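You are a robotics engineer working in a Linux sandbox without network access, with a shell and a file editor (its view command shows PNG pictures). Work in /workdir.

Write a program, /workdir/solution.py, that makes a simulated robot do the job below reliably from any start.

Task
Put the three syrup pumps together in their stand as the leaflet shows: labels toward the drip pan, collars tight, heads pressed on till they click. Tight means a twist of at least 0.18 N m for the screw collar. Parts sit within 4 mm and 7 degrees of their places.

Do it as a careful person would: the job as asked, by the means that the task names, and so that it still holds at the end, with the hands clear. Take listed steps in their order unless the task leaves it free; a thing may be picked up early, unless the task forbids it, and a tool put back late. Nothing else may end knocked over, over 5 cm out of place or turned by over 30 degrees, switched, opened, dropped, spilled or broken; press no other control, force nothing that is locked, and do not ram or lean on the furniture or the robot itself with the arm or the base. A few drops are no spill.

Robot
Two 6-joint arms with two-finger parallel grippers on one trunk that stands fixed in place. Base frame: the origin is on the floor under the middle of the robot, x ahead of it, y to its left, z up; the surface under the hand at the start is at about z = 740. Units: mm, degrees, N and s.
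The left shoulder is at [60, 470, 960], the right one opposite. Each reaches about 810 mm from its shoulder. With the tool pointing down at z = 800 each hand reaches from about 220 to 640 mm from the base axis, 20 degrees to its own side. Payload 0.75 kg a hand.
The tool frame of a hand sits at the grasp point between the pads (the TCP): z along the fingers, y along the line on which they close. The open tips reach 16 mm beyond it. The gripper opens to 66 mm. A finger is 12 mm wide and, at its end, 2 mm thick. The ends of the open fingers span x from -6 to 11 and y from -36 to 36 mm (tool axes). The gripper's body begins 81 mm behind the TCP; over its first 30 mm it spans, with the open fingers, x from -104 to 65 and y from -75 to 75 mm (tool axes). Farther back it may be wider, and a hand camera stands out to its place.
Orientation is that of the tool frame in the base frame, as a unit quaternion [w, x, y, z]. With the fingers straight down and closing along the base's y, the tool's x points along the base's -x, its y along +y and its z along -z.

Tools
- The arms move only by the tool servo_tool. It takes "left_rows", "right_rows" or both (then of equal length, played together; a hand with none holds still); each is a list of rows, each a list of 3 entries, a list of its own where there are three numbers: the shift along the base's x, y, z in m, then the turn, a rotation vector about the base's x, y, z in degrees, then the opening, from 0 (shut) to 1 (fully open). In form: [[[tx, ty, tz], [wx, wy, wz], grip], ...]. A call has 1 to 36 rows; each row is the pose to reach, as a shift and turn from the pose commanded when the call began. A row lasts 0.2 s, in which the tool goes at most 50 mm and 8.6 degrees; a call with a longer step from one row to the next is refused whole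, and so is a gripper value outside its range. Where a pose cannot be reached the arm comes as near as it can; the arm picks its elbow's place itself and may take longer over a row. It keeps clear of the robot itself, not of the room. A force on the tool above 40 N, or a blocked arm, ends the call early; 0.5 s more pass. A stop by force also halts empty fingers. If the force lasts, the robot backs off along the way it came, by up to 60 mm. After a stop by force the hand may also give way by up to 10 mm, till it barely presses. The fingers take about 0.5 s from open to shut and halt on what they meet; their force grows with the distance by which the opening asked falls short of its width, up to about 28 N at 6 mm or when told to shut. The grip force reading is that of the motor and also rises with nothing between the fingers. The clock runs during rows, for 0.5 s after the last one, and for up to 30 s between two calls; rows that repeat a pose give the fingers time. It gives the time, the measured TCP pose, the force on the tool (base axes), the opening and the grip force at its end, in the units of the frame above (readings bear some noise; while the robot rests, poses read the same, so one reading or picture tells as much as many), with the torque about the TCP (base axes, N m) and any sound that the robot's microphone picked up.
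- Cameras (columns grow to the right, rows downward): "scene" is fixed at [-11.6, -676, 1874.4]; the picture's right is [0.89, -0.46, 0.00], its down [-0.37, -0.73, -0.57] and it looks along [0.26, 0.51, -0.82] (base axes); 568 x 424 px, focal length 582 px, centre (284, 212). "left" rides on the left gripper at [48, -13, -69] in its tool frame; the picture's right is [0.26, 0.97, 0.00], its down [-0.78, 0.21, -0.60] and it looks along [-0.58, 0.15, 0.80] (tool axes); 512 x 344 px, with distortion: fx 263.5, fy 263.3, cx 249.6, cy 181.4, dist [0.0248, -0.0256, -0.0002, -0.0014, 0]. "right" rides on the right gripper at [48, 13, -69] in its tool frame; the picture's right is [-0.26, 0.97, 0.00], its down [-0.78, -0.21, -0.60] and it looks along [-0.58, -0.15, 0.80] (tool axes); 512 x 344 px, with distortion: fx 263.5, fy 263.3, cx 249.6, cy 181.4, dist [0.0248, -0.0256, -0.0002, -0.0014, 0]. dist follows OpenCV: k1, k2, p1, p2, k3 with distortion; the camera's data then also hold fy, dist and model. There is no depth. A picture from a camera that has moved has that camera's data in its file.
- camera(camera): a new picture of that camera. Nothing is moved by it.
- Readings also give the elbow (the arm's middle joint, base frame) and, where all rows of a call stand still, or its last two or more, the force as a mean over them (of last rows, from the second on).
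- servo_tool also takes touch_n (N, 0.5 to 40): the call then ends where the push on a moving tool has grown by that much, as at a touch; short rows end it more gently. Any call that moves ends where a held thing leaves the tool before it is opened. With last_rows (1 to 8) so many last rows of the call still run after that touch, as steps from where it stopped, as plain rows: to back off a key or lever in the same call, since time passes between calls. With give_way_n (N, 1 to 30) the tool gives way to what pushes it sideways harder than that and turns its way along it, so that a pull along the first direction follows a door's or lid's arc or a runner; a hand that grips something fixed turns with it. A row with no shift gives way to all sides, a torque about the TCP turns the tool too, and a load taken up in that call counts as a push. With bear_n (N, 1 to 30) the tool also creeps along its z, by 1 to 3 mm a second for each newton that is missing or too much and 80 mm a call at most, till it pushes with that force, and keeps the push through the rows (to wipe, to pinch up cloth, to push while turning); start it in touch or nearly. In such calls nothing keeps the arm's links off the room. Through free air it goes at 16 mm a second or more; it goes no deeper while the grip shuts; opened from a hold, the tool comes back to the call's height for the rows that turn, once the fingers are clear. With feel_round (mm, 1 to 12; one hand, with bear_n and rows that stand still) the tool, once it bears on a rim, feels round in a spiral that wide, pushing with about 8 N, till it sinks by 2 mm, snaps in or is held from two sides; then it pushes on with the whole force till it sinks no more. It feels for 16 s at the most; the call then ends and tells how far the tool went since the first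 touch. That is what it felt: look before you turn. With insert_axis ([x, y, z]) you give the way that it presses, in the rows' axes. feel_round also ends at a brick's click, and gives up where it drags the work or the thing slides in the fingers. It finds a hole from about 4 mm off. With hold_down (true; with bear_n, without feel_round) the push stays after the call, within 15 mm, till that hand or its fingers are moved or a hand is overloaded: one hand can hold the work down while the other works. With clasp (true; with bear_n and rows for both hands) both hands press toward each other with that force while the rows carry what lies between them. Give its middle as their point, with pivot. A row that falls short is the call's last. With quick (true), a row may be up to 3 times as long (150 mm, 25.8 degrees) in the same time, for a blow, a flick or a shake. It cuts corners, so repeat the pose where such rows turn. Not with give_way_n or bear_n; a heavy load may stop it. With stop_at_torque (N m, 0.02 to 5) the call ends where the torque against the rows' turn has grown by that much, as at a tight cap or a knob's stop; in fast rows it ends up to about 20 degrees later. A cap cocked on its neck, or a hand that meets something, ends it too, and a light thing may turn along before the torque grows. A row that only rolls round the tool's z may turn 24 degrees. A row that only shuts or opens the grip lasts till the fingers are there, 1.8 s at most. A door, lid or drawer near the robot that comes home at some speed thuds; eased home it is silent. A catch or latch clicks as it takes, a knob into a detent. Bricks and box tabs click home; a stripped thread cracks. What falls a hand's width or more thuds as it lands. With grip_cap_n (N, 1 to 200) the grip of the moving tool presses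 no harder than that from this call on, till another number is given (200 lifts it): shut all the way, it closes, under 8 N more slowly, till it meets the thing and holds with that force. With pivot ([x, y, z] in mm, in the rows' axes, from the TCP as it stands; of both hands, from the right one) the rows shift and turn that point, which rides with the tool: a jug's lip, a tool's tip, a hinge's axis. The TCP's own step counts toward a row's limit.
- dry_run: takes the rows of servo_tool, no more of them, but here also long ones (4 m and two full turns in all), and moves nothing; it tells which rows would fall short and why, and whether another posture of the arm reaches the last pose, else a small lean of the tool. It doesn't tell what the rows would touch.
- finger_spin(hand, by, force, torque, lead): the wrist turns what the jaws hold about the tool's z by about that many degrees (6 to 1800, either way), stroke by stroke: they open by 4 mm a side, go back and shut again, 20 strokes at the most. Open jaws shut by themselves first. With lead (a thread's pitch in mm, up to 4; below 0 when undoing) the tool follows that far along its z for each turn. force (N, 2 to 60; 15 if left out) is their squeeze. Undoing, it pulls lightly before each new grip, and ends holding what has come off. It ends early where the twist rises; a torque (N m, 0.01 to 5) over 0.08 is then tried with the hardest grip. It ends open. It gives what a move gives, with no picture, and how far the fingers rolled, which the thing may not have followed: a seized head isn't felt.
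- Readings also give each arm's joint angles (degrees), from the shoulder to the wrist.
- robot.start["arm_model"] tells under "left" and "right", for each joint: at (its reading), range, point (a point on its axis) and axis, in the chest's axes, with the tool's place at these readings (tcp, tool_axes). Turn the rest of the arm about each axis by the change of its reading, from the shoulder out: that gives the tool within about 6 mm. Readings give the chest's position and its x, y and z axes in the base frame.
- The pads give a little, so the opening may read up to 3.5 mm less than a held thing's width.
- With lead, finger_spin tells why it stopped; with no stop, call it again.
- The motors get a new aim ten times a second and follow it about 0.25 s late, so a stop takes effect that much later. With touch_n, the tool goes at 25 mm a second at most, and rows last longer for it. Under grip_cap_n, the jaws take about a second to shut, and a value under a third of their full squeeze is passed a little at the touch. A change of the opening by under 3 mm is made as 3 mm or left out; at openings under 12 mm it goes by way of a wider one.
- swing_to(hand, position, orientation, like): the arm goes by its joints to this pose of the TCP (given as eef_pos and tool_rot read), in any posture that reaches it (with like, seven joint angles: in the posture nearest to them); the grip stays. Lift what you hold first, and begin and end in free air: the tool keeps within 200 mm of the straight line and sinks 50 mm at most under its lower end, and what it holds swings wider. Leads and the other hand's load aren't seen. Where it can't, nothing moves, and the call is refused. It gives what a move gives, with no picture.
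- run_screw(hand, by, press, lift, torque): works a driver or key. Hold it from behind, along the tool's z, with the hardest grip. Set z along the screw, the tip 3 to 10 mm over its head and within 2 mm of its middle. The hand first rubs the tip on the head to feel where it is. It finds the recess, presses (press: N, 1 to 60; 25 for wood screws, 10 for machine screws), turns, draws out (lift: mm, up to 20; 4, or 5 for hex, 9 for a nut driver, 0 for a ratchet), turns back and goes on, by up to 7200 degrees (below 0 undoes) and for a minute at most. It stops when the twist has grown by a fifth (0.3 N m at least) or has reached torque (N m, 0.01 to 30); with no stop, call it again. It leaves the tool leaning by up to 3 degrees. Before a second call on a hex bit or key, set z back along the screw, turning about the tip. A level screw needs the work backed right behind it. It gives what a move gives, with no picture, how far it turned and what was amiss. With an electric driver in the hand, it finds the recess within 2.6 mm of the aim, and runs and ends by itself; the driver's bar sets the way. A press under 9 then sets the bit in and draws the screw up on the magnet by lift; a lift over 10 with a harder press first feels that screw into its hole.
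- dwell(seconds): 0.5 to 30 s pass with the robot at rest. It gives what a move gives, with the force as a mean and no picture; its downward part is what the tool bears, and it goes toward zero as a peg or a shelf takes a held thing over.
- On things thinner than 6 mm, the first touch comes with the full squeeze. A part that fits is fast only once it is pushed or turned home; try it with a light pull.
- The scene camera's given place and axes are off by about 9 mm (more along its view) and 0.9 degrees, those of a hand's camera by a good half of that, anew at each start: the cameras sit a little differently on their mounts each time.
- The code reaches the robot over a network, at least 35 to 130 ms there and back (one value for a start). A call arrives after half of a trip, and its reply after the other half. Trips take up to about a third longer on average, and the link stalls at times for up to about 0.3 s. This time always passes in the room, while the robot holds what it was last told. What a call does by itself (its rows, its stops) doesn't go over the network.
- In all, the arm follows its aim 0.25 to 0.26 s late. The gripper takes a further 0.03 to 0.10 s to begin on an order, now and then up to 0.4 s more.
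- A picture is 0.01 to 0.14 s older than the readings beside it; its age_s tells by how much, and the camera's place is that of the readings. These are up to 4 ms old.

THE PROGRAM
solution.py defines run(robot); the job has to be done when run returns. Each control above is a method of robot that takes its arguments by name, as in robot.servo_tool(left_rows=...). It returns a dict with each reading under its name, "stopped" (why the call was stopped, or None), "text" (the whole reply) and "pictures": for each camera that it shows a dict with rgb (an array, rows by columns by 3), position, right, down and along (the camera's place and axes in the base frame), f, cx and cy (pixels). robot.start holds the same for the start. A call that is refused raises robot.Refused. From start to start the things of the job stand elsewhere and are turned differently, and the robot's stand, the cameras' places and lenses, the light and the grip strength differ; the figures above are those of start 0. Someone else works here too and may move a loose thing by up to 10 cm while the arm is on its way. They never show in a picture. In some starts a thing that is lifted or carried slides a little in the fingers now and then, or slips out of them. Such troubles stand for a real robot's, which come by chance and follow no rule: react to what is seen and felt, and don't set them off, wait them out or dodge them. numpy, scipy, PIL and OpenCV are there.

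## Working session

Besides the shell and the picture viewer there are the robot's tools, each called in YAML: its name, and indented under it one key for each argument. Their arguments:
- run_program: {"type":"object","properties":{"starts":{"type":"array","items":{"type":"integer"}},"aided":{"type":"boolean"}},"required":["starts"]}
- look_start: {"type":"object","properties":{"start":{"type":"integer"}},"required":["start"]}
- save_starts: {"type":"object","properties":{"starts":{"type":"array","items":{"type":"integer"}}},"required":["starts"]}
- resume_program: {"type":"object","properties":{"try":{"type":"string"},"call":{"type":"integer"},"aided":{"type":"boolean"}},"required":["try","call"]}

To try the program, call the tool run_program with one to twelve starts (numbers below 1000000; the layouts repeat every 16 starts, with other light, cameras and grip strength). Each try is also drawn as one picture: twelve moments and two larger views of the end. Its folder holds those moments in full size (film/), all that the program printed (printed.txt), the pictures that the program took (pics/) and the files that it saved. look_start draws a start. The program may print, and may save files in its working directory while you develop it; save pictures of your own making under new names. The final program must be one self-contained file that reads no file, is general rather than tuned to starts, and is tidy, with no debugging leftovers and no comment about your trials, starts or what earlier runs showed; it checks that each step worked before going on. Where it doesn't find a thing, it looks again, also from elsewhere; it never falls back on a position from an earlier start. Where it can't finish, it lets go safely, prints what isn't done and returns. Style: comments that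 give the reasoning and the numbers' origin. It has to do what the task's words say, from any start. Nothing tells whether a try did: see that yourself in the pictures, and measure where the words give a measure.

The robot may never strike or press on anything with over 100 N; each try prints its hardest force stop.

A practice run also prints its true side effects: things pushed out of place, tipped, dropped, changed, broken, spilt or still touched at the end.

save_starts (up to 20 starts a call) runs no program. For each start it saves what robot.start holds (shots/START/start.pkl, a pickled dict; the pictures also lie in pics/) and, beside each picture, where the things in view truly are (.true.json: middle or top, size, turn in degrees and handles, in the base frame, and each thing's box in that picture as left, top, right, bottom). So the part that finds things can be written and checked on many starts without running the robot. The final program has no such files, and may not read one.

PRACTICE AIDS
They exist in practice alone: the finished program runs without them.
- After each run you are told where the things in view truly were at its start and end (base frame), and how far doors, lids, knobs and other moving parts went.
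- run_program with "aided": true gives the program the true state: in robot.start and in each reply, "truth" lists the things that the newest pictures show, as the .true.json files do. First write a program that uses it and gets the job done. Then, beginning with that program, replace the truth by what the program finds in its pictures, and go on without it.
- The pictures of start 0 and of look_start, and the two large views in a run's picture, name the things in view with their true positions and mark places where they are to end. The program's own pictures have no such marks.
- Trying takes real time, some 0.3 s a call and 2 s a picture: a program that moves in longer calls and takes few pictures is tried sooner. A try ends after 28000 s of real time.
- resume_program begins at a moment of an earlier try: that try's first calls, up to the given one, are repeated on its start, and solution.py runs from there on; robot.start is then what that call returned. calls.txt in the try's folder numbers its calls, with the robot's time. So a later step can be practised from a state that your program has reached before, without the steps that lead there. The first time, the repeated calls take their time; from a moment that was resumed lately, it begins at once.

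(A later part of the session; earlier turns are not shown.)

```bash
cd /workdir/dev; cat src/45_find.py src/50_arm.py
```

```text
# --------------------------------------------------------------------------------------
# Finding things whose place is not known
# --------------------------------------------------------------------------------------
def resting(kind, *turns):
    """The pose of a thing that lies on the plane z = 0 after turns about x, y and z."""
    T = np.eye(4)
    for axis, degrees in turns:
        T = T @ spin(axis, degrees)
    return raised(T, -app(T, SHAPES[kind].skin)[:, 2].min())


# Upright first. A pump lies on its flange and the end of its tube, a head on its side and its spout.
RESTS = {kind: [np.eye(4)] for kind in SHAPES}
RESTS['bottle'] += [resting('bottle', (0, 90))]
RESTS['pump'] = [resting('pump', (0, 83))]
RESTS['collar'] += [resting('collar', (0, 90)), resting('collar', (0, 180))]
RESTS['head'] += [resting('head', (1, 90), (2, 11)), resting('head', (1, -90), (2, -11)), resting('head', (1, 180))]
PERIODS = {'stand': 360, 'head': 360, 'pump': 360}      # the others look the same after half a turn

# Colours against the board's, as logarithms: brightness, green over red, blue over red.
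DARK, PALE = (-1.15, .05, .28), (.05, .09, .37)
COLOURS = {'head': DARK, 'grate': DARK, 'collar': PALE, 'pan': PALE, 'pump': PALE, 'rack': PALE,
           'stand': (-1., .19, .6), 'honey': (-.7, -.44, -1.3), 'mustard': (-.36, -.04, -1.), 'molasses': (-1.4, -.26, -.38)}
COLOUR_SPREAD = (.6, .2, .35)


class Search:
    """Looks for things in some views of a patch of the table.

    Each view is laid flat on planes at many heights. On the plane at an edge's true height
    all views agree on it, and there a thing's level edges can be matched at every place and turn.
    """
    CELL, STEP = 2., 4.

    def __init__(self, world, views, low, high):
        self.world, self.views = world, [(view, world.camera(view)) for view in views]
        self.low, self.size = np.array(low), tuple(int(n) for n in np.subtract(high, low) / self.CELL)
        self.layers = {}

    def layer(self, level):
        if level not in self.layers:
            plane = np.c_[self.CELL * np.eye(4, 2), np.r_[self.low, TABLE + level * self.STEP, 1]]
            total, count = np.zeros(self.size[::-1] + (2,), np.float32), .7
            for view, camera in self.views:
                M = view.K @ inv(camera)[:3] @ plane
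                flat, free = (cv2.warpPerspective(image, M, self.size, flags=cv2.WARP_INVERSE_MAP | cv2.INTER_LINEAR)
                              for image in (view.logged, view.free))
                depth = M[2, 0] * np.arange(self.size[0]) + M[2, 1] * np.arange(self.size[1])[:, None] + M[2, 2]
                # Beyond half a metre a pixel is larger than a cell.
                weight = (free * (depth > 0) * np.clip((520 - depth) / 200, 0, 1)).astype(np.float32)
                total += edge_field(flat, .04) * weight[..., None]
                count = count + weight
            self.layers[level] = total / np.atleast_3d(count)
        return self.layers[level]

    def match(self, points, along):
        """How well edge points with these directions fit, for each place in the patch."""
        (w, h), score = self.size, np.zeros(self.size[::-1], np.float32)
        cells = np.round((points - TABLE * UP) / [self.CELL, self.CELL, self.STEP]).astype(int)
        for (i, j, level), way in zip(cells, -doubled(along) / len(points)):
            if abs(i) < w and abs(j) < h:
                part = self.layer(level)[max(j, 0):h + min(j, 0), max(i, 0):w + min(i, 0)]
                score[max(-j, 0):h - max(j, 0), max(-i, 0):w - max(i, 0)] += cv2.transform(part, way[None])
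        return score

    def guesses(self, kind, rest, heights):
        """The poses, resting so on one of these heights, at which the most edges show; best first."""
        shape, found = SHAPES[kind], []
        points, along, _ = shape.outline(app(inv(rest), app(rest, shape.middle) + 600 * UP))
        along = along @ rest[:3, :3].T
        level = np.flatnonzero(np.abs(along[:, 2]) < .5)
        level = level[np.linspace(0, len(level) - 1, min(len(level), 70)).astype(int)]
        # From one turn to the next the thing's ends move by two cells.
        turns = np.arange(0, PERIODS.get(kind, 180), np.degrees(2 * self.CELL / shape.reach))
        for height in heights:
            best, which = np.full(self.size[::-1], -1, np.float32), np.zeros(self.size[::-1])
            for turn in turns:
                T = upright(0, 0, height, turn)
                score = self.match(app(T @ rest, points[level]), unit(along[level, :2]) @ T[:2, :2].T)
                which[score > best] = turn
                best = np.maximum(best, score)
            for j, i in np.argwhere((best == cv2.dilate(best, np.ones((7, 7)))) & (best > .35 * best.max())):
                found.append((best[j, i], upright(*self.low + self.CELL * np.array([i, j]), height, which[j, i]) @ rest))
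        return [pose for _, pose in sorted(found, key=lambda guess: -guess[0])[:300]]

    def nearest(self, shape, pose):
        """Up to six views that show the thing, nearest first."""
        points = app(pose, shape.skin)
        distances = [norm(camera[:3, 3] - points.mean(0)) for _, camera in self.views]
        return [self.views[i] for i in np.argsort(distances) if distances[i] < 400 + shape.reach
                and self.views[i][0].shows(self.views[i][1], points).mean() > min(.3, 30 / shape.reach)][:6]

    def possible(self, name, shape, pose):
        """Whether a thing at this pose would rest on something, cut into nothing and have its colour."""
        if name not in COLOURS:
            return True
        points = app(pose, shape.skin)
        gaps = [points[:, 2].min() - TABLE]
        for other in self.world.in_place():
            if norm(other.middle - points.mean(0)) < other.shape.reach + shape.reach + 5:
                gaps += [other.shape.distance(app(inv(other.pose), points)).min(),
                         shape.distance(app(inv(pose) @ other.pose, other.shape.skin)).min()]
        if not -4.5 < min(gaps) < 6:
            return False
        inside, misfits = .3 * points.mean(0) + .7 * points, []
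        for view, camera in self.nearest(shape, pose):
            shown = view.shows(camera, inside)
            if shown.any():
                red, green, blue = np.median(view.colours(camera, inside[shown]), 0) / self.world.wood[view.side] + .01
                tone = np.log([(red + green + blue) / 3, green / red, blue / red])
                misfits.append(norm((tone - COLOURS[name]) / COLOUR_SPREAD))
        # In some of the views another thing may stand in front.
        return len(misfits) > 0 and np.percentile(misfits, 30) < 1.2

    def confirm(self, shape, pose):
        """Fit a guess to the nearest views together; gives its grade and the pose."""
        world, views = self.world, self.nearest(shape, pose)
        doubt = np.repeat([3., min(np.degrees(6 / shape.reach), 10)], 3)
        for narrowing in (1, 1, .4, .1):
            fits = [world.fit(view, shape, pose, doubt * narrowing) for view, _ in views]
            fits = [fit for fit in fits if fit.count]
            weight, pull = np.diag(doubt ** -2), np.zeros(6)
            for fit in fits:
                trust = np.linalg.inv(np.eye(6) + fit.weight @ fit.H @ world.P @ fit.H.T) * fit.share ** 2
                weight, pull = weight + trust @ fit.weight, pull + trust @ fit.pull
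            pose = nudge(pose, np.linalg.solve(weight, pull))
        # A little of nothing is counted in, so that a glimpse alone never convinces.
        return sum(fit.grade * fit.seen for fit in fits) / (sum(fit.seen for fit in fits) + .15), pose

    def find(self, thing, heights):
        """The likeliest poses of a thing, each with its grade, best first."""
        found = []
        for rest in RESTS[thing.kind]:
            guesses = (pose for pose in self.guesses(thing.kind, rest, heights)
                       if self.possible(thing.name, thing.shape, pose))
            found += [self.confirm(thing.shape, pose) for pose in itertools.islice(guesses, 8)]
        return sorted(found, key=lambda match: -match[0])


# --------------------------------------------------------------------------------------
# Moving a soft arm to within a fraction of a millimetre
# --------------------------------------------------------------------------------------
OPEN = 66.


class Arm:
    """Aims each joint past its target by what sag and friction will take away again."""
    STIFFNESS = np.radians([200, 285, 227, 60, 60, 20])     # N m per degree

    def __init__(self, robot, body):
        self.robot, self.body, self.side, self.links = robot, body, body.side, body.links
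        self.aim = body.q.copy()            # the commanded pose, as joint angles
        self.bias = -self.sag(body.q)       # the part of the lag that no model explains
        self.way = np.zeros(6)              # how each joint last moved
        self.opening = OPEN
        self.held, self.grasp = None, 0.    # the thing in the fingers, and their opening as they took it
        self.parked = False
        self.take(robot.start)

    def take(self, reply):
        self.body.q = self.links.read(reply, self.side)
        self.width = reply[self.side + '_gripper_width']
        self.reply = reply

    def stretch(self, q):
        a, b = self.links.lengths[:2] * np.sin(np.radians([q[1] + self.links.crook, q[1] + q[2]]))
        return (a + b - 450) / 100

    def sag(self, q):
        return np.array([0, -.58, .1, 0, 0, 0]) * self.stretch(q)

    def friction(self, q):
        """Half of each joint's dead band, taken a little small so that a reversal never overshoots."""
        return .85 * np.array([.27, .77 + .16 * self.stretch(q), .3, .15, .08, .3])

    def follow(self, path, force=0., **options):
        """Run through joint angles, one to a row, and end pushing down with a force."""
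        aims, last = [self.aim], self.body.q
        for i, q in enumerate(path):
            moving = np.abs(q - last) > .06
            self.way, last = np.where(moving, np.sign(q - last), self.way), np.where(moving, q, last)
            push = np.degrees(self.links.jacobian(q)[2]) * -1e-3 * np.ravel(force)[min(i, np.size(force) - 1)]
            aim = q + self.bias + self.sag(q) + self.friction(q) * self.way + push / self.STIFFNESS
            step = gap(self.links.forward(aim)[0], self.links.forward(aims[-1])[0])
            parts = int(max(norm(step[:3]) / 42, norm(step[3:]) / 7.2)) + 1     # a row's limits: 50 mm, 8.6 degrees
            aims += list(np.linspace(aims[-1], aim, parts + 1)[1:])
        # The robot solves for its joints anew only when 0.4 degrees or 1 mm are missing;
        # a last row that rolls by more than that makes it take up the whole aim.
        aims.insert(-1, aims[-1] - [0, 0, 0, 0, 0, .85 * (self.way[5] or 1)])
        for i in range(1, len(aims), 36):
            self.send(aims[i:i + 36], **options)

    def send(self, aims, **options):
        here = self.links.forward(self.aim)[0]
        steps = [gap(self.links.forward(aim)[0], here) for aim in aims]
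        rows = [[(d[:3] / 1000).tolist(), d[3:].tolist(), self.opening / OPEN] for d in steps]
        self.take(self.robot.servo_tool(**{self.side + '_rows': rows}, **options))
        self.aim = aims[-1]
        stopped = self.reply['stopped']
        if stopped:
            self.resume('measured one' in stopped)
            raise Trouble(stopped)

    def resume(self, at_rest=False):
        """After a stop or one of the robot's own routines, the command is near where the arm is."""
        q = self.body.q
        self.aim, self.way = q + (0 if at_rest else self.bias + self.sag(q)), np.zeros(6)

    def set_fingers(self, opening, **options):
        self.opening = min(opening, OPEN)
        self.send([self.aim], **options)

    def relax(self):
        """Aim at the middle of each joint's dead band: the hand then stays put and presses on nothing."""
        self.way = np.zeros(6)
        self.follow([self.body.q])

    def roll(self, by, step, **options):
        """Turn the last joint alone, so many degrees to a row."""
        start, rows = self.aim, int(np.ceil(abs(by) / step))
        try:
            for aims in np.array_split(np.linspace(start, start + [0, 0, 0, 0, 0, by], rows + 1)[1:],
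                                       int(max(rows / 36.1, abs(by) / 160)) + 1):
                self.send(aims, **options)
        except Trouble:
            if 'torque grew' not in self.reply['stopped']:
                raise
            self.aim = np.r_[start[:5], self.body.q[5]]

    def twist(self):
        """The torque of the last joint in N m, as the mean of some readings."""
        moments = [self.reply[self.side + '_moment']]
        moments += [self.robot.dwell(seconds=.5)[self.side + '_moment'] for _ in range(2)]
        return -np.mean(moments, 0) @ self.pose()[:3, 2]

    def pose(self):
        return self.body.tool()

    def glide(self, goal, pace=6., learn=True, **options):
        """A straight move at `pace` mm a row, slowing at the end so that the joints do not swing on."""
        start = self.pose()
        d = gap(goal, start)
        rows = int(max(norm(d[:3]) / pace, norm(d[3:]) / 3)) + 1
        shares = np.sin(np.linspace(0, np.pi / 2, rows + rows // 2 + 1)[1:])
        path = self.body.solve(np.array([nudge(start, d * share) for share in shares]))
        self.follow(path, **options)
        if learn:
            self.learn(path[-1])

    def learn(self, wanted):
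        # Each move ends 0.1 to 0.2 degrees astray by chance, so a small miss is only half believed.
        miss = wanted - self.body.q
        self.bias += np.clip(miss, -2, 2) * np.where(np.abs(miss) > .35, .85, .5)

    def miss(self, goal, point=(0, 0, 0)):
        """How far a point of the hand is from where it should be, and the turn that is missing."""
        here = self.pose()
        return np.r_[app(goal, point) - app(here, point), gap(goal, here)[3:]]

    def settle(self, goal, within=1., point=(0, 0, 0), tries=5):
        """Come down to a pose until a point of the hand is within so many mm sideways.

        Each joint takes a short run-up the way it will go on, so its friction has no slack left.
        """
        q = self.body.solve(goal)
        back = self.body.solve(raised(goal, 6)) - q
        back = np.sign(back + 1e-3) * np.maximum(np.abs(back), .35)
        for _ in range(tries):
            self.follow([q + back * share for share in (1, 1, .5, .15, 0)])
            self.learn(q)
            miss = self.miss(goal, point)
            if norm(miss[:2]) < within and abs(miss[2]) < 2 and norm(miss[3:]) < 1:
                return True
        return False
```

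```bash
cd /workdir/dev; cat src/60_plan.py src/70_move.py src/72_look.py
```

```text
# --------------------------------------------------------------------------------------
# Planning: what the arms reach, what the hands would touch, where to grip
# --------------------------------------------------------------------------------------
HIGH = 940.     # with the tool this high, the fingers pass over a finished bottle (892) by 30 mm


def as_balls(points):
    return np.pad(points, ((0, 0), (0, 1)))


def hand_balls(width):
    """The hand as balls (x, y, z, radius) in the tool frame."""
    corners = finger_sections(width)
    fingers = [a + (b - a) * share for finger in corners for a, b in zip(finger, finger[1:]) for share in (0, .5)]
    fingers = np.vstack([np.vstack([c, (c[:2] + c[2:]) / 2]) for c in fingers])
    palm = lattice(np.linspace(-92, 53, 7), np.linspace(-63, 63, 6), [-95])
    rest = [[57, 15, -81, 19], [57, -15, -81, 19], [0, 0, -150, 55], [-70, 0, -135, 40], [0, 0, -200, 50]]
    return np.vstack([as_balls(fingers), np.c_[palm, np.full(len(palm), 15)], rest])


def room(poses, balls, obstacles, far=40., table=True):
    """For each pose of the balls, the least distance to the obstacles or the table, up to `far`."""
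    points = np.einsum('nij,bj->nbi', poses[:, :3, :3], balls[:, :3]) + poses[:, None, :3, 3]
    radii = np.broadcast_to(balls[:, 3], points.shape[:2])
    least = np.minimum(points[..., 2] - radii - (TABLE if table else 0), far)
    for shape, pose in obstacles:
        local = (points - pose[:3, 3]) @ pose[:3, :3]
        near = np.maximum(shape.low - local, local - shape.high).max(-1) - radii < far
        if near.any():
            least[near] = np.minimum(least[near], shape.distance(local[near]) - radii[near])
    return least.min(1)


def strain(body, poses):
    """How awkward the arm is at each pose: about 0 at ease, infinite out of range.

    A nearly straight elbow or wrist turns the joints' friction into large errors of the hand.
    """
    q = body.solve(poses)
    bend = np.minimum(q[..., 2], q[..., 2] + body.offsets[2]) - body.links.crook
    inside = ((q > body.links.range[:, 0] + 7) & (q < body.links.range[:, 1] - 7)).all(-1)
    inside &= (bend > 17) & (q[..., 2] < 160) & (q[..., 4] > 17) & (np.abs(q[..., 3]) < 100)
    cost = (np.maximum(55 - bend, 0) / 25) ** 2 + (np.maximum(40 - q[..., 4], 0) / 20) ** 2 + (q[..., 3] / 70) ** 2
    return np.where(inside, cost + (q[..., 5] / 200) ** 2, np.inf)


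def effort(body, poses):
    """The strain, and the lean of the tool: an upright hand sees and places best."""
    return strain(body, poses) + ((180 - tilt_of(poses)) / 35) ** 2


class Grips:
    """Ways to hold a thing: the tool's pose in its frame, the width gripped, the opening beforehand."""
    PAD = (3., 0., 8.)      # the middle of the pads' lower ends, in the tool frame

    def __init__(self, spots, tilts):
        rows = [(upright(x, y, z, yaw) @ spin(1, 180 - tilt) @ frame(np.negative(self.PAD)), width, cost)
                for x, y, z, yaws, width, cost in spots for yaw in yaws for tilt in tilts]
        self.holds, self.widths, self.costs = (np.array(column) for column in zip(*rows))
        self.openings = np.minimum(self.widths + 16, OPEN)


AROUND = np.arange(0, 360, 15)
LEANS = (0, 10, 20, 28, 36, 44, -12)
ANY_LEAN = LEANS + (-28, -46, -54, -62, -76, -90, 62, 76, 90, 105, 120, 134, 180, -160, -136, -118)
GRIPS = {
    'stand': Grips([(x, 30, 25, (90, 270), 26, .3) for x in (-39, 39)] + [(0, 1.2, 25, (0, 180), 6, 0)] +
                   [(x, 1.2, 25, (0, 180), 6, 2) for x in (-78, 78)] + [(0, 58.8, 25, (0, 180), 6, 1.5)], LEANS),
    # By the neck, or, to stand it up again, by the body near its centre of weight.
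    'bottle': Grips([(0, 0, 81, AROUND, 26, 0), (0, 0, 50, AROUND[::6], 50, 2)], ANY_LEAN),
    # Round the whole pan the rear finger would meet the bottles, so it is pinched by a wall.
    'pan': Grips([(x, y, 13, (0, 180), 2, abs(x) / 40) for x in (-35, 0, 35) for y in (-23.3, 23.3)], LEANS),
    'grate': Grips([(0, 0, 22, (0, 180), 11, 0), (0, 0, 22, (90, 270), 28, .5)], LEANS),
    'pump': Grips([(0, 0, 87, AROUND, 13.4, 0)], ANY_LEAN),
    'collar': Grips([(0, 0, 11, AROUND, 36, 0), (0, 0, 7.5, AROUND[::2], 36, 1)], ANY_LEAN),
    # The fingers keep 55 degrees or more away from the spout, unless they come from its side.
    'head': Grips([(0, 0, 13, [a + b for a in (90, 270) for b in range(-36, 37, 12)], 24, 0),
                   (0, 0, 8, (0, 180, 12, 168, 192, 348), 24, 2)], ANY_LEAN),
}


# --------------------------------------------------------------------------------------
# Getting about
# --------------------------------------------------------------------------------------
class Mover:
    def __init__(self, robot):
        self.robot = robot
        self.world = World(robot.start)
        self.arms = [Arm(robot, body) for body in self.world.bodies.values()]
        self.stand, self.board = self.world.things[:2]

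    def obstacles(self, but=()):
        return [(thing.shape, thing.pose) for thing in self.world.in_place() if thing not in but]

    def balls(self, arm):
        """The hand and what it holds."""
        balls = hand_balls(max(arm.width, arm.opening))
        if arm.held:
            balls = np.vstack([balls, as_balls(app(arm.held.pose, arm.held.shape.skin))])
        return balls

    def lifted(self, arm, pose, by):
        """Joint angles for a pose raised by so much, drawn in toward the shoulder if that is too far."""
        pose = raised(pose, by)
        wrist = app(pose, -UP * arm.links.lengths[2]) - arm.links.shoulder
        level = np.sqrt(max(.98 * arm.links.lengths[:2].sum() ** 2 - wrist[2] ** 2, 1))
        return arm.body.solve(shifted(pose, np.r_[wrist[:2] * min(level / norm(wrist[:2]) - 1, 0), 0]))

    def travel(self, arm, goal, floor=0.):
        for other in self.arms:
            if other is not arm:
                self.park(other)
        arm.parked = False
        self.go(arm, goal, floor)

    def park(self, arm):
        """Out to its own side, high above everything."""
        if not arm.parked:
            self.go(arm, upright(330, arm.links.shoulder[1], 1030) @ spin(1, 180), HIGH)
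            arm.parked = True

    def go(self, arm, goal, floor):
        """Up, across and down again, no higher than it takes to pass everything by 20 mm."""
        start, balls, obstacles = arm.pose(), self.balls(arm), self.obstacles()
        heights = np.array([start[2, 3], goal[2, 3]])
        enough = 20
        if norm(gap(goal, start) / [40, 40, 100, 20, 20, 20]) < 1:
            enough = min(20, room(np.array([start, goal]), balls, obstacles).min() - 1)
        for level in np.arange(max(heights.min(), floor), 1200, 15):
            rises = np.maximum(level - heights, 0)
            across = np.linspace(self.lifted(arm, start, rises[0]), self.lifted(arm, goal, rises[1]), 25)
            if room(np.array([arm.body.tool(q) for q in across]), balls, obstacles).min() >= enough:
                break
        way = np.array([arm.body.q] + [self.lifted(arm, start, h) for h in np.linspace(0, rises[0], 6)[1:]] +
                       list(across) + [self.lifted(arm, goal, h) for h in np.linspace(rises[1], 0, 6)[1:]])
        poses = np.array([arm.links.forward(q)[0] for q in way])
        steps = np.array([gap(a, b) for a, b in zip(poses[1:], poses)])
        # On average 22 mm or 4.5 degrees to a row, starting and ending softly.
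        clock = np.r_[0, np.cumsum(np.maximum(norm(steps[:, :3]) / 22, norm(steps[:, 3:]) / 4.5) + 1e-6)]
        ticks = clock[-1] * (1 - np.cos(np.linspace(0, np.pi, int(clock[-1]) + 4)[1:])) / 2
        arm.follow(np.array([np.interp(ticks, clock, joint) for joint in way.T]).T)
        arm.learn(way[-1])


# --------------------------------------------------------------------------------------
# Looking
# --------------------------------------------------------------------------------------
FIELD = (200, -500), (740, 680)     # corners of the part of the table that the hands can reach
ASTRAY = (3, 3, 2, 2, 2, 4)         # how far off a thing may be when it has only just been found


class Observer(Mover):
    def snap(self, arm):
        picture = self.robot.camera(camera=arm.side)['pictures'][arm.side]
        view = View(picture, arm.side, arm.links.inverse(camera_pose(picture) @ inv(arm.body.nominal)), arm.width)
        view.mask(arm.body.mount)
        return view

    def look(self, arm, thing):
        """Take a picture, correct everything by it, and tell whether it shows a thing where it should be."""
        fit = self.world.see(self.snap(arm)).get(thing)
        return fit is not None and fit.good

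    def vantage(self, arm, points, distance, earlier=(), along=None, floor=0.):
        """A pose from which the camera sees some points clear of the fingers: its cost, it, the line of sight.

        The line of sight is to differ from the earlier ones, and to run along a given one if there is one.
        """
        yaw, tilt, roll = lattice(AROUND, [-25, -12, 0, 15, 30, 42], [-15, 0, 15]).T
        poses = spin(2, yaw) @ spin(1, 180 - tilt) @ spin(0, roll)
        eyes = poses @ arm.body.mount
        sights = eyes[:, :3, :3] @ unit(np.array([0, -.22, 1]))     # 12 degrees off the middle, away from the fingers
        places = points.mean(0) - sights * distance
        poses[:, :3, 3] = places - eyes[:, :3, 3]
        cost = .5 * effort(arm.body, poses) + norm(arm.body.solve(poses) - arm.body.q) / 200 + arm.parked
        cost += sum(3 * np.exp(-(norm(sights - before) / .45) ** 2) for before in earlier)
        cost += 0 if along is None else 8 * norm(sights - along) ** 2
        cost[poses[:, 2, 3] < floor] = np.inf
        obstacles, best = self.obstacles(), (np.inf, None, None)
        screens = [(shape, pose) for shape, pose in obstacles if shape.distance(app(inv(pose), points)).max() > 3]
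        for i in np.argsort(cost):
            if cost[i] >= best[0]:
                break
            if room(poses[i, None], self.balls(arm), obstacles)[0] > 22:
                hidden = np.any([shape.hides(app(inv(pose), places[i]), app(inv(pose), points))
                                 for shape, pose in screens] + [np.zeros(len(points))], axis=0)
                best = min(best, (cost[i] + 6 * hidden.mean(), poses[i], sights[i]), key=lambda option: option[0])
        return best

    def face(self, points, distance, earlier, arms=None, **wishes):
        """Bring the handiest camera to a vantage; gives its arm, or None if there is no vantage."""
        options = [(*self.vantage(arm, points, distance, earlier[-3:], **wishes), arm) for arm in arms or self.arms]
        _, pose, sight, arm = min(options, key=lambda option: option[0])
        if pose is None:
            return None
        earlier.append(sight)
        self.travel(arm, pose, wishes.get('floor', 0))
        return arm

    def inspect(self, thing):
        """Whether two close pictures from different sides show a thing where it should be."""
        points = app(thing.pose, thing.shape.skin[::len(thing.shape.skin) // 30 + 1])
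        points, earlier, seen = points[points[:, 2] >= np.median(points[:, 2]) - 1], [], 0
        for tries in range(1, 5):
            arm = (self.face(points, 150 + thing.shape.reach / 2, earlier) or
                   self.face(points, 250 + thing.shape.reach / 2, earlier))
            seen += arm is not None and self.look(arm, thing)
            if seen == 2 or tries - seen == 3 - (seen == 0):
                break
        return seen == 2

    def tour(self, targets, arms=None):
        """Pictures of these places from high above, where nothing unknown can be in the way."""
        views, earlier = [], []
        for x, y in targets:
            for inward in (0, .1, .2):
                target = np.array([[x + (300 - x) * inward, y * (1 - inward), BOARD + 20]])
                arm = self.face(target, 280, earlier, arms, floor=HIGH, along=-UP * .4)
                if arm:
                    views.append(self.snap(arm))
                    break
        return views

    def overview(self, shift):
        """Both arms go over their halves in two rows, and both look at the middle."""
        return [view for arm, ys in zip(self.arms, ((10, 70, 220, 370, 520), (90, 30, -110, -240, -370)))
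                for view in self.tour([(x + shift[0], y + shift[1]) for i, y in enumerate(ys)
                                       for x in (360, 560)[::(-1) ** i]], [arm])]

    def calibrate(self, views):
        """Find the stand in a single view; its many crisp edges then tell both arms' errors."""
        world, stand = self.world, self.stand
        for view in views[::3]:
            world.see_fingers(view)
        for view in views:
            view.mask(world.bodies[view.side].mount)
        for view in views:
            for pose in Search(world, [view], *FIELD).guesses('stand', np.eye(4), [BOARD])[:2]:
                fit = world.fit(view, stand.shape, pose, [5, 5, 0, 0, 0, 3])
                if fit.grade > .93 and fit.seen > .5:
                    world.put(stand, pose, [20, 20, .2, .05, .05, 8])
                    for other in sorted(views, key=lambda other: other is not view):
                        world.see(other)
                    return True
        return False

    def survey(self):
        """Find everything, the large things first, and go over the table again for what is missing."""
        world, board, views = self.world, self.board, []
        for shift in ((0, 0), (40, -60), (-40, 60)):
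            views += self.overview(shift)
            if self.stand.lost and not self.calibrate(views):
                continue
            if board.lost:
                pose = Search(world, views, *FIELD).find(board, [BOARD])[0][1]
                world.put(board, upright(*pose[:2, 3], BOARD, yaw_of(pose)), [5, 30, .2, .05, .05, 2])
                for view in views:
                    world.see(view, [board])
                points = app(board.pose, lattice(np.linspace(-130, 130, 8), np.linspace(-380, 380, 20), [0]))
                for side in world.bodies:
                    shots = [(view, world.camera(view)) for view in views if view.side == side]
                    world.wood[side] = np.median(np.vstack([view.colours(camera, points[view.shows(camera, points)])
                                                            for view, camera in shots
                                                            if view.shows(camera, points).any()]), 0)
            for kinds in (('rack', 'pan', 'grate', 'bottle'), ('collar', 'head')):
                self.discover([t for t in world.things if t.lost and t.kind in kinds], views, FIELD, (TABLE, BOARD))
            if all(not thing.lost or thing.kind == 'pump' for thing in world.things):
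                break
        if board.lost:
            raise Trouble('the stand is nowhere to be seen')
        rack = world.all('rack')[0]
        for pump, x in zip(world.all('pump'), (-50, 0, 50) * (not rack.lost)):
            world.put(pump, rack.pose @ frame((x, 0, 8)), [1, 1, .5, .5, .5, .01], base=rack)

    def discover(self, things, views, patch, heights):
        """Search some views for lost things; what is not beyond doubt has to bear a close look."""
        world, search, found = self.world, Search(self.world, views, *patch), {}
        for thing in things:
            if thing.name not in found:
                found[thing.name] = search.find(thing, heights)
            options = (match for match in found[thing.name] if search.possible(thing.name, thing.shape, match[1]))
            for grade, pose in itertools.islice(options, 3):
                if grade < .66:
                    break
                found[thing.name] = [match for match in found[thing.name] if match[1] is not pose]
                world.move(thing, pose, ASTRAY)
                if grade > .9:
                    for view, _ in search.nearest(thing.shape, pose):
                        world.see(view, [thing])
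                    break
                if self.inspect(thing):
                    break
                world.lose(thing)

    def seek(self, thing):
        """Find a thing again: round where it last was, since it is moved by 10 cm at most, then everywhere."""
        self.world.lose(thing)
        centre, reach = thing.middle[:2], 150 + thing.shape.reach
        heights = (TABLE, BOARD)
        for turn in (0, 30):
            around = centre + spin(2, np.arange(0, 360, 60) + turn)[:, :2, 0] * (70 + 2 * turn)
            self.discover([thing], self.tour(np.clip(around, *FIELD)), (centre - reach - 2 * turn, centre + reach + 2 * turn), heights)
            if not thing.lost:
                return
        self.discover([thing], self.overview((0, 0)), FIELD, heights)
        if thing.lost:
            raise Trouble(f'the {thing.name} is nowhere to be seen')

    def find_label(self, bottle):
        """Look at one face after another till the label's is clear, and make that the bottle's front."""
        tried, earlier = np.zeros(4), []
        for _ in range(5):
            if np.diff(np.sort(bottle.faces))[-1] > 3.2:
                break
            options = []
            for face in range(4):
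                T = bottle.pose @ spin(2, 90 * face)
                points = app(T, lattice([-16, 0, 16], [-29], [31, 42, 55]))
                along = unit(T[:3, 1] - UP * .9)
                cost = min(self.vantage(arm, points, 190, along=along)[0] for arm in self.arms)
                options.append((cost + 6 * tried[face] - np.clip(bottle.faces[face], -6, 1) * 1.5, face, points, along))
            _, face, points, along = min(options, key=lambda option: option[0])
            tried[face] += 1
            arm = self.face(points, 190, earlier, along=along)
            if arm:
                self.look(arm, bottle)
        front = bottle.faces.argmax()
        bottle.pose, bottle.faces = bottle.pose @ spin(2, 90 * front), np.roll(bottle.faces, -front)
```

```bash
cd /workdir/dev; cat src/74_handle.py src/76_stand.py
```

```text
# --------------------------------------------------------------------------------------
# Picking and placing
# --------------------------------------------------------------------------------------
HOVER = 45.     # the hand comes down on a thing from this high
DETOUR = 5.     # what it costs to put a thing down on the way, against the efforts of the arms
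# Where to try next when a part misses its opening, in mm: the arm scatters by about 0.7 mm.
PECKS = [(0, 0), (0, 0), (1, 0), (-1, 0), (0, 1), (0, -1), (1.5, 1.5), (-1.5, -1.5), (1.5, -1.5), (-1.5, 1.5)]
# Heights are in mm above the seat. For each part: the height at which it is clear of its base; how
# closely it is lined up; and its gates, each as its height, a height safely past it, and the one aimed at.
FITTINGS = {
    'bottle': (26, .9, [(26, 22.5, 19)]),               # the pocket's rim
    'pan': (5, .9, [(5, 2.8, -3)]),                     # the frame on the stand
    'grate': (19, 1.2, [(19, 15.5, 12)]),               # the pan's rim
    'pump': (76, 1.2, [(76, 70, 64), (13, 8, 3)]),      # its tube, then its body enter the neck
    'collar': (39, .9, [(8, 3.2, -3)]),                 # over the stem, then onto the neck
    'head': (10.4, .7, [(10.4, 7.6, 1.5)]),             # onto the stem, down to the catch at 5
}


class Handler(Observer):
    def usable(self, arm, holds, openings, pose, rise, thing):
        """The cost of each hold with a thing at a pose, the hand coming down to it from `rise` above."""
        tools = pose @ holds
        cost = effort(arm.body, tools) + .5 * strain(arm.body, raised(tools, rise))
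        cost[tilt_of(tools) < 120] = np.inf
        obstacles = self.obstacles([thing])
        for opening in np.unique(openings):
            some = np.isfinite(cost) & (openings == opening)
            if some.any():
                gaps = np.min([room(raised(tools[some], h), hand_balls(opening), obstacles, 15) for h in (0, 20)], 0)
                cost[some] += np.where(gaps > .5, np.exp(-gaps / 3) * 3, np.inf)
        return cost

    def costs(self, thing, pose, rise=HOVER):
        grips = GRIPS[thing.kind]
        return np.array([self.usable(arm, grips.holds, grips.openings, pose, rise, thing) for arm in self.arms])

    def free_poses(self, thing, rests, keep_off=()):
        """Poses on free parts of the board, for each rest and turn: one near the thing, one that both arms reach."""
        shape, poses = thing.shape, []
        spots = app(self.board.pose, lattice(np.linspace(-120, 120, 9), np.linspace(-360, 360, 25), [0]))
        obstacles = self.obstacles([thing, self.board]) + list(keep_off)
        reaches = np.array([norm((spots - arm.links.shoulder)[:, :2]) for arm in self.arms])
        near = norm(spots - app(self.world.where(thing), shape.middle)) + 2 * np.maximum(reaches.min(0) - 520, 0)
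        outside = shape.skin[::len(shape.skin) // 40 + 1]
        for rest, turn in itertools.product(rests, AROUND[::2]):
            T = spin(2, turn) @ rest
            there = shifted(np.repeat(T[None], len(spots), 0), spots - app(T, shape.middle) * [1, 1, 0])
            corners = np.einsum('nij,bj->nbi', inv(self.board.pose) @ there, np.c_[outside, np.ones(len(outside))])
            gaps = room(raised(there, 5), as_balls(outside), obstacles, 35, table=False)
            free = (gaps > 16) & (np.abs(corners[..., :2]) < [146, 396]).all((1, 2))
            crowding = np.where(free, 4 * (35 - gaps), np.inf)
            poses += [there[i] for i in {np.argmin(crowding + near), np.argmin(crowding + 2 * reaches.max(0))} if free[i]]
        return poses

    def lift_for(self, thing):
        return max(HOVER, FITTINGS[thing.kind][0] + 10) if thing.base else HOVER

    def plan(self, thing, goals, rise):
        """The next move toward one of some poses: cost, arm, grip, and a goal's index or a pose on the way.

        Where no one grip serves at both ends, the thing is put down once or twice and taken anew.
        """
        extra = GRIPS[thing.kind].costs
        taking = self.costs(thing, thing.pose, self.lift_for(thing)) + extra
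        ends = 1.5 * np.array([self.costs(thing, goal, rise) for goal in goals])
        targets = list(range(len(goals)))
        if (taking + ends).min() > 2 * DETOUR and np.isfinite(taking).any() and np.isfinite(ends).any():
            lying = raised(thing.pose, -app(thing.pose, thing.shape.skin)[:, 2].min())
            rests = RESTS[thing.kind][:2 if thing.kind == 'collar' and tilt_of(lying) > 135 else 1]
            stops = self.free_poses(thing, rests + [lying] * (45 < tilt_of(lying) < 135 or thing.kind == 'pump'))
            there, onward = np.array([self.costs(thing, stop) for stop in stops]), ends.min(0)
            for _ in range(2 * len(stops[:1])):
                via = there + DETOUR + (there + extra + onward).min((1, 2), keepdims=True)
                onward = np.minimum(onward, via.min(0))
            ends, targets = np.concatenate([ends, via]) if stops else ends, targets + stops
        total = taking + ends
        i, side, grip = np.unravel_index(total.argmin(), total.shape)
        return total.min(), self.arms[side], grip, targets[i]

    def reach_for(self, arm, thing, hold, opening, within=1.2):
        """Bring the open fingers round a thing, looking at it twice on the way down."""
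        wide = room(raised(thing.pose @ hold, HOVER)[None], hand_balls(OPEN), self.obstacles())[0] > 8
        arm.opening = OPEN if wide else opening
        self.travel(arm, raised(thing.pose @ hold, HOVER))
        self.world.loosen(thing, [.5, .5, .2, .2, .2, .5] if thing.base else [1.5, 1.5, .5, .5, .5, 1.5])
        seen = self.look(arm, thing)
        if not seen and not thing.base:
            raise Trouble(f'the {thing.name} is not where it was')
        arm.opening = opening
        arm.glide(raised(thing.pose @ hold, 22))
        if not self.look(arm, thing) and not seen:
            raise Trouble(f'the {thing.name} is not where it was')
        arm.glide(raised(thing.pose @ hold, 6))
        arm.settle(thing.pose @ hold, within)
        if norm(arm.miss(thing.pose @ hold)[:3]) > 4:
            raise Trouble(f'the fingers do not get round the {thing.name}')
        arm.relax()

    def take(self, arm, thing, grip):
        grips = GRIPS[thing.kind]
        hold = grips.holds[grip]
        self.reach_for(arm, thing, hold, grips.openings[grip])
        arm.set_fingers(0)
        # The pads give, so the opening reads a little less than the width.
        if not -min(4, .6 * grips.widths[grip]) < arm.width - grips.widths[grip] < 4:
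            raise Trouble(f'the fingers did not close on the {thing.name}')
        in_hand = inv(arm.pose()) @ thing.pose
        in_hand[1, 3] -= app(in_hand, app(hold, Grips.PAD))[1]      # the fingers have centred it
        self.world.put(thing, in_hand, [1, .4, 1, 1.5, 2, 2], arm.side)
        arm.held, arm.grasp = thing, arm.width

    def pick_up(self, arm, thing, grip):
        lift = self.lift_for(thing) - 15 * (not thing.base)
        self.take(arm, thing, grip)
        arm.glide(raised(arm.pose(), lift), 8)
        self.watch_load(arm)

    def watch_load(self, arm):
        """See how the held thing lies in the fingers; it may have slid or swung."""
        thing = arm.held
        if arm.width < arm.grasp - min(4, .6 * arm.grasp):
            raise Trouble(f'the {thing.name} has slipped out')
        view = self.snap(arm)
        for doubt in ([.8, .15, .8, .4, 1.5, 1.5], [5, .3, 5, 1.5, 9, 5]):
            self.world.loosen(thing, doubt)
            fit = self.world.fit(view, thing.shape, self.world.where(thing), thing=thing)
            if fit.grade > .8:
                break
        self.world.see(view)

    def let_go(self, arm, base=None):
        """Open the fingers without a jolt and draw them away upward."""
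        thing, pose = arm.held, self.world.where(arm.held)
        arm.relax()
        arm.set_fingers(arm.width + 14)
        self.world.put(thing, pose, [1.5, 1.5, 2, 2, 2, 2], base=base)
        arm.held = None
        arm.glide(raised(arm.pose(), HOVER), 8)
        arm.opening = OPEN

    def tool_for(self, arm, pose):
        """Where the tool has to be for the held thing to have a pose."""
        tool = pose @ inv(arm.held.pose)
        q = arm.body.solve(tool)
        if norm(gap(arm.body.tool(q), tool)) > 2 or (np.abs(q - arm.links.range.mean(1)) > np.ptp(arm.links.range, axis=1) / 2).any():
            raise Trouble(f'the {arm.held.name} cannot be brought there as it is held')
        return tool

    def put_down(self, arm, pose):
        thing = arm.held
        self.travel(arm, self.tool_for(arm, raised(pose, 25)))
        self.watch_load(arm)
        arm.glide(self.tool_for(arm, raised(pose, 5)))
        arm.glide(self.tool_for(arm, raised(pose, -3)), 2., learn=False)
        self.let_go(arm)
        if not self.inspect(thing):
            self.seek(thing)

    def put_aside(self, arm):
        """Put the held thing down anywhere that its hold allows."""
        thing = arm.held
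        poses = self.free_poses(thing, RESTS[thing.kind])
        costs = [self.usable(arm, inv(thing.pose)[None], np.array([arm.width + 14]), pose, HOVER, thing)[0] for pose in poses]
        if not np.isfinite(costs).any():
            raise Trouble(f'there is no place to put the {thing.name}')
        self.put_down(arm, poses[np.argmin(costs)])

    def insert(self, arm, base, seat):
        """Lower the held thing through its gates to a seat on a base.

        The arm is too soft to feel a touch, but a part that is in line sinks past a gate, and one that
        is not stays on top. That one is lifted, looked at, and tried a little to one side.
        """
        thing, world = arm.held, self.world
        clear, within, gates = FITTINGS[thing.kind]

        def tool(height, aside=(0, 0)):
            return self.tool_for(arm, base.pose @ seat @ frame((*aside, height)))

        self.travel(arm, tool(clear + 20))
        world.loosen(self.stand, [.7, .7, 0, 0, 0, .3])
        self.watch_load(arm)
        if self.stand.misses:
            raise Trouble('the stand is not where it was')
        for gate, passed, aim in gates:
            for i, aside in enumerate(PECKS):
                if i or gate == gates[0][0]:
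                    if i % 2 == 0:
                        arm.glide(tool(gate + 8))
                        self.watch_load(arm)
                    arm.settle(tool(gate + 3, aside), within, app(thing.pose, UP * (gates[0][0] - gate)))
                arm.glide(tool(aim, aside), 4., learn=False)
                if self.height(thing, base, seat) < passed:
                    break
            else:
                raise Trouble(f'the {thing.name} does not go in')
        if aim > 2:
            arm.glide(tool(5), 4., learn=False)
            arm.glide(tool(-3), 2., learn=False)

    def height(self, thing, base, seat):
        return (inv(base.pose @ seat) @ self.world.where(thing))[2, 3]


# --------------------------------------------------------------------------------------
# Bringing the stand within reach
# --------------------------------------------------------------------------------------
def plate_gaps(poses, points):
    """Seen from above, the least distance from the stand's plate at each pose to some points."""
    local = np.einsum('nbi,nij->nbj', points[None] - poses[:, None, :3, 3], poses[:, :3, :3])
    over = np.abs(local[..., :2]) - SHAPES['stand'].high[:2]
    return (norm(np.maximum(over, 0)) + np.minimum(over.max(-1), 0)).min(1)


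def slid(pose, moves):
    """The pose shifted by x and y and turned about its own z, for each of some moves (x, y, turn)."""
    return shifted(pose @ spin(2, moves[:, 2]), moves * [1, 1, 0])


class StandMover(Handler):
    """A collar can only be turned by an upright hand, which reaches some 560 mm from its shoulder.

    The stand is loose, so it is slid over the board till every pocket is that near to one of the arms.
    """

    def best_slide(self):
        """The cheapest move of the stand, which may be none, and the things that are in its way."""
        stand = self.stand
        moves = lattice(np.arange(-180, 181, 15), np.arange(-240, 241, 15), np.arange(-90, 91, 15)).astype(float)
        poses = slid(stand.pose, moves)
        cost = (norm(moves[:, :2]) + 2 * np.abs(moves[:, 2])) / 120 + 1.5 * moves.any(1)
        # It has to stand firm, with its middle well on the board and the bottles' weight hardly past the edge.
        corners = np.c_[lattice([-120, 120], [-70, 70], [0]), np.ones(4)]
        pockets = np.c_[POCKETS, np.zeros(3), np.ones(3)]
        on_board = inv(self.board.pose) @ poses
        cost += np.maximum(np.abs(on_board[:, 0] @ corners.T).max(1) - 150, 0) / 40
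        cost[moves.any(1) & ((np.abs(on_board[:, 0, 3]) > 105) | (np.abs(on_board[:, 0] @ pockets.T).max(1) > 160))] = np.inf
        reach = np.array([norm(np.swapaxes(poses[:, :2] @ pockets.T, 1, 2) - arm.links.shoulder[:2]) for arm in self.arms])
        cost += np.where(reach.min(0) < 566, (np.maximum(reach.min(0) - 525, 0) / 25) ** 2, np.inf).sum(1)
        # Bottles come from one side and the small parts from the other, so a leaning hand of either is to reach.
        cost += .5 * np.minimum((np.maximum(reach - 600, 0) / 50) ** 2, DETOUR).sum((0, 2))
        some = np.argsort(cost)[:700]
        moves, poses, cost = moves[some], poses[some], cost[some]
        # Pan and heads are held one way only, so it matters which way the hand has to lean.
        for kind, places in (('pan', [(*PAN_PLACE, FLOOR)]), ('head', [(x, y, FLOOR + HEAD_ON) for x, y in POCKETS])):
            holds, lying = GRIPS[kind].holds, np.mean([thing.middle for thing in self.world.all(kind)], 0)
            holds = holds[tilt_of(holds) > 130]
            nearest = min(self.arms, key=lambda arm: norm(arm.links.shoulder - lying))
            for place in places:
                cost += .6 * np.min([effort(arm.body, (poses @ frame(place))[:, None] @ holds).min(1) +
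                                     DETOUR * (arm is not nearest) for arm in self.arms], 0)
        in_way = {}
        for thing in self.world.in_place():
            if thing.kind not in ('stand', 'board') and not thing.base:
                points = app(thing.pose, thing.shape.skin[::len(thing.shape.skin) // 50 + 1])
                gaps = np.array([plate_gaps(slid(stand.pose, moves * share), points) for share in (0, .2, .4, .6, .8, 1)])
                in_way[thing] = gaps.min(0) < np.minimum(12, gaps[0] - 1)
                crowding = np.clip(1 - gaps[-1] / (70 if thing.kind == 'rack' else 35), 0, 1)
                cost += np.where(in_way[thing], np.inf if thing.kind == 'rack' else 3, 1.5 * crowding)
        best = cost.argmin()
        return moves[best] * np.isfinite(cost[best]), [thing for thing in in_way if in_way[thing][best]]

    def clear_away(self, thing, move):
        keep_off = [(self.stand.shape, pose) for pose in slid(self.stand.pose, np.outer(np.linspace(0, 1, 6), move))]
        places = self.free_poses(thing, RESTS[thing.kind][:1], keep_off)
        cost, arm, grip, target = self.plan(thing, places, HOVER) if places else [np.inf] * 4
        if not np.isfinite(cost):
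            raise Trouble(f'the {thing.name} cannot be cleared away')
        self.pick_up(arm, thing, grip)
        self.put_down(arm, places[target] if np.ndim(target) == 0 else target)

    def slide(self, move):
        """Pinch a pocket's wall and slide the stand as much of the way as that hold allows."""
        stand, grips, shares = self.stand, GRIPS['stand'], np.linspace(0, 1, 9)
        way = slid(stand.pose, np.outer(shares, move))
        costs = np.array([self.costs(stand, pose) for pose in way])
        rolls = np.stack([arm.body.solve(way[:, None] @ grips.holds)[..., 5] for arm in self.arms], 1)
        costs[1:][np.abs(np.diff(rolls, axis=0)) > 90] = np.inf
        costs = (np.maximum.accumulate(costs) + grips.costs + 8 * (1 - shares[:, None, None]))[1:]
        if not np.isfinite(costs).any():
            raise Trouble('the stand is out of reach')
        last, side, grip = np.unravel_index(costs.argmin(), costs.shape)
        arm, move, start = self.arms[side], move * shares[last + 1], stand.pose
        self.take(arm, stand, grip)
        try:
            rows = int(max(norm(move[:2]) / 5, abs(move[2]) / 2)) + 2
            way = slid(start, np.outer(np.r_[0, np.linspace(0, 1, rows), 1], move))
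            # The stand weighs about 13 N. Bearing half of that keeps within the payload and halves the friction.
            arm.follow(arm.body.solve(way @ inv(stand.pose)), force=-6.5)
        finally:
            self.let_go(arm)
            self.world.put(stand, upright(*stand.pose[:2, 3], BOARD, yaw_of(stand.pose)), [6, 6, .2, .05, .05, 6])
        if not self.inspect(stand):
            self.seek(stand)
```

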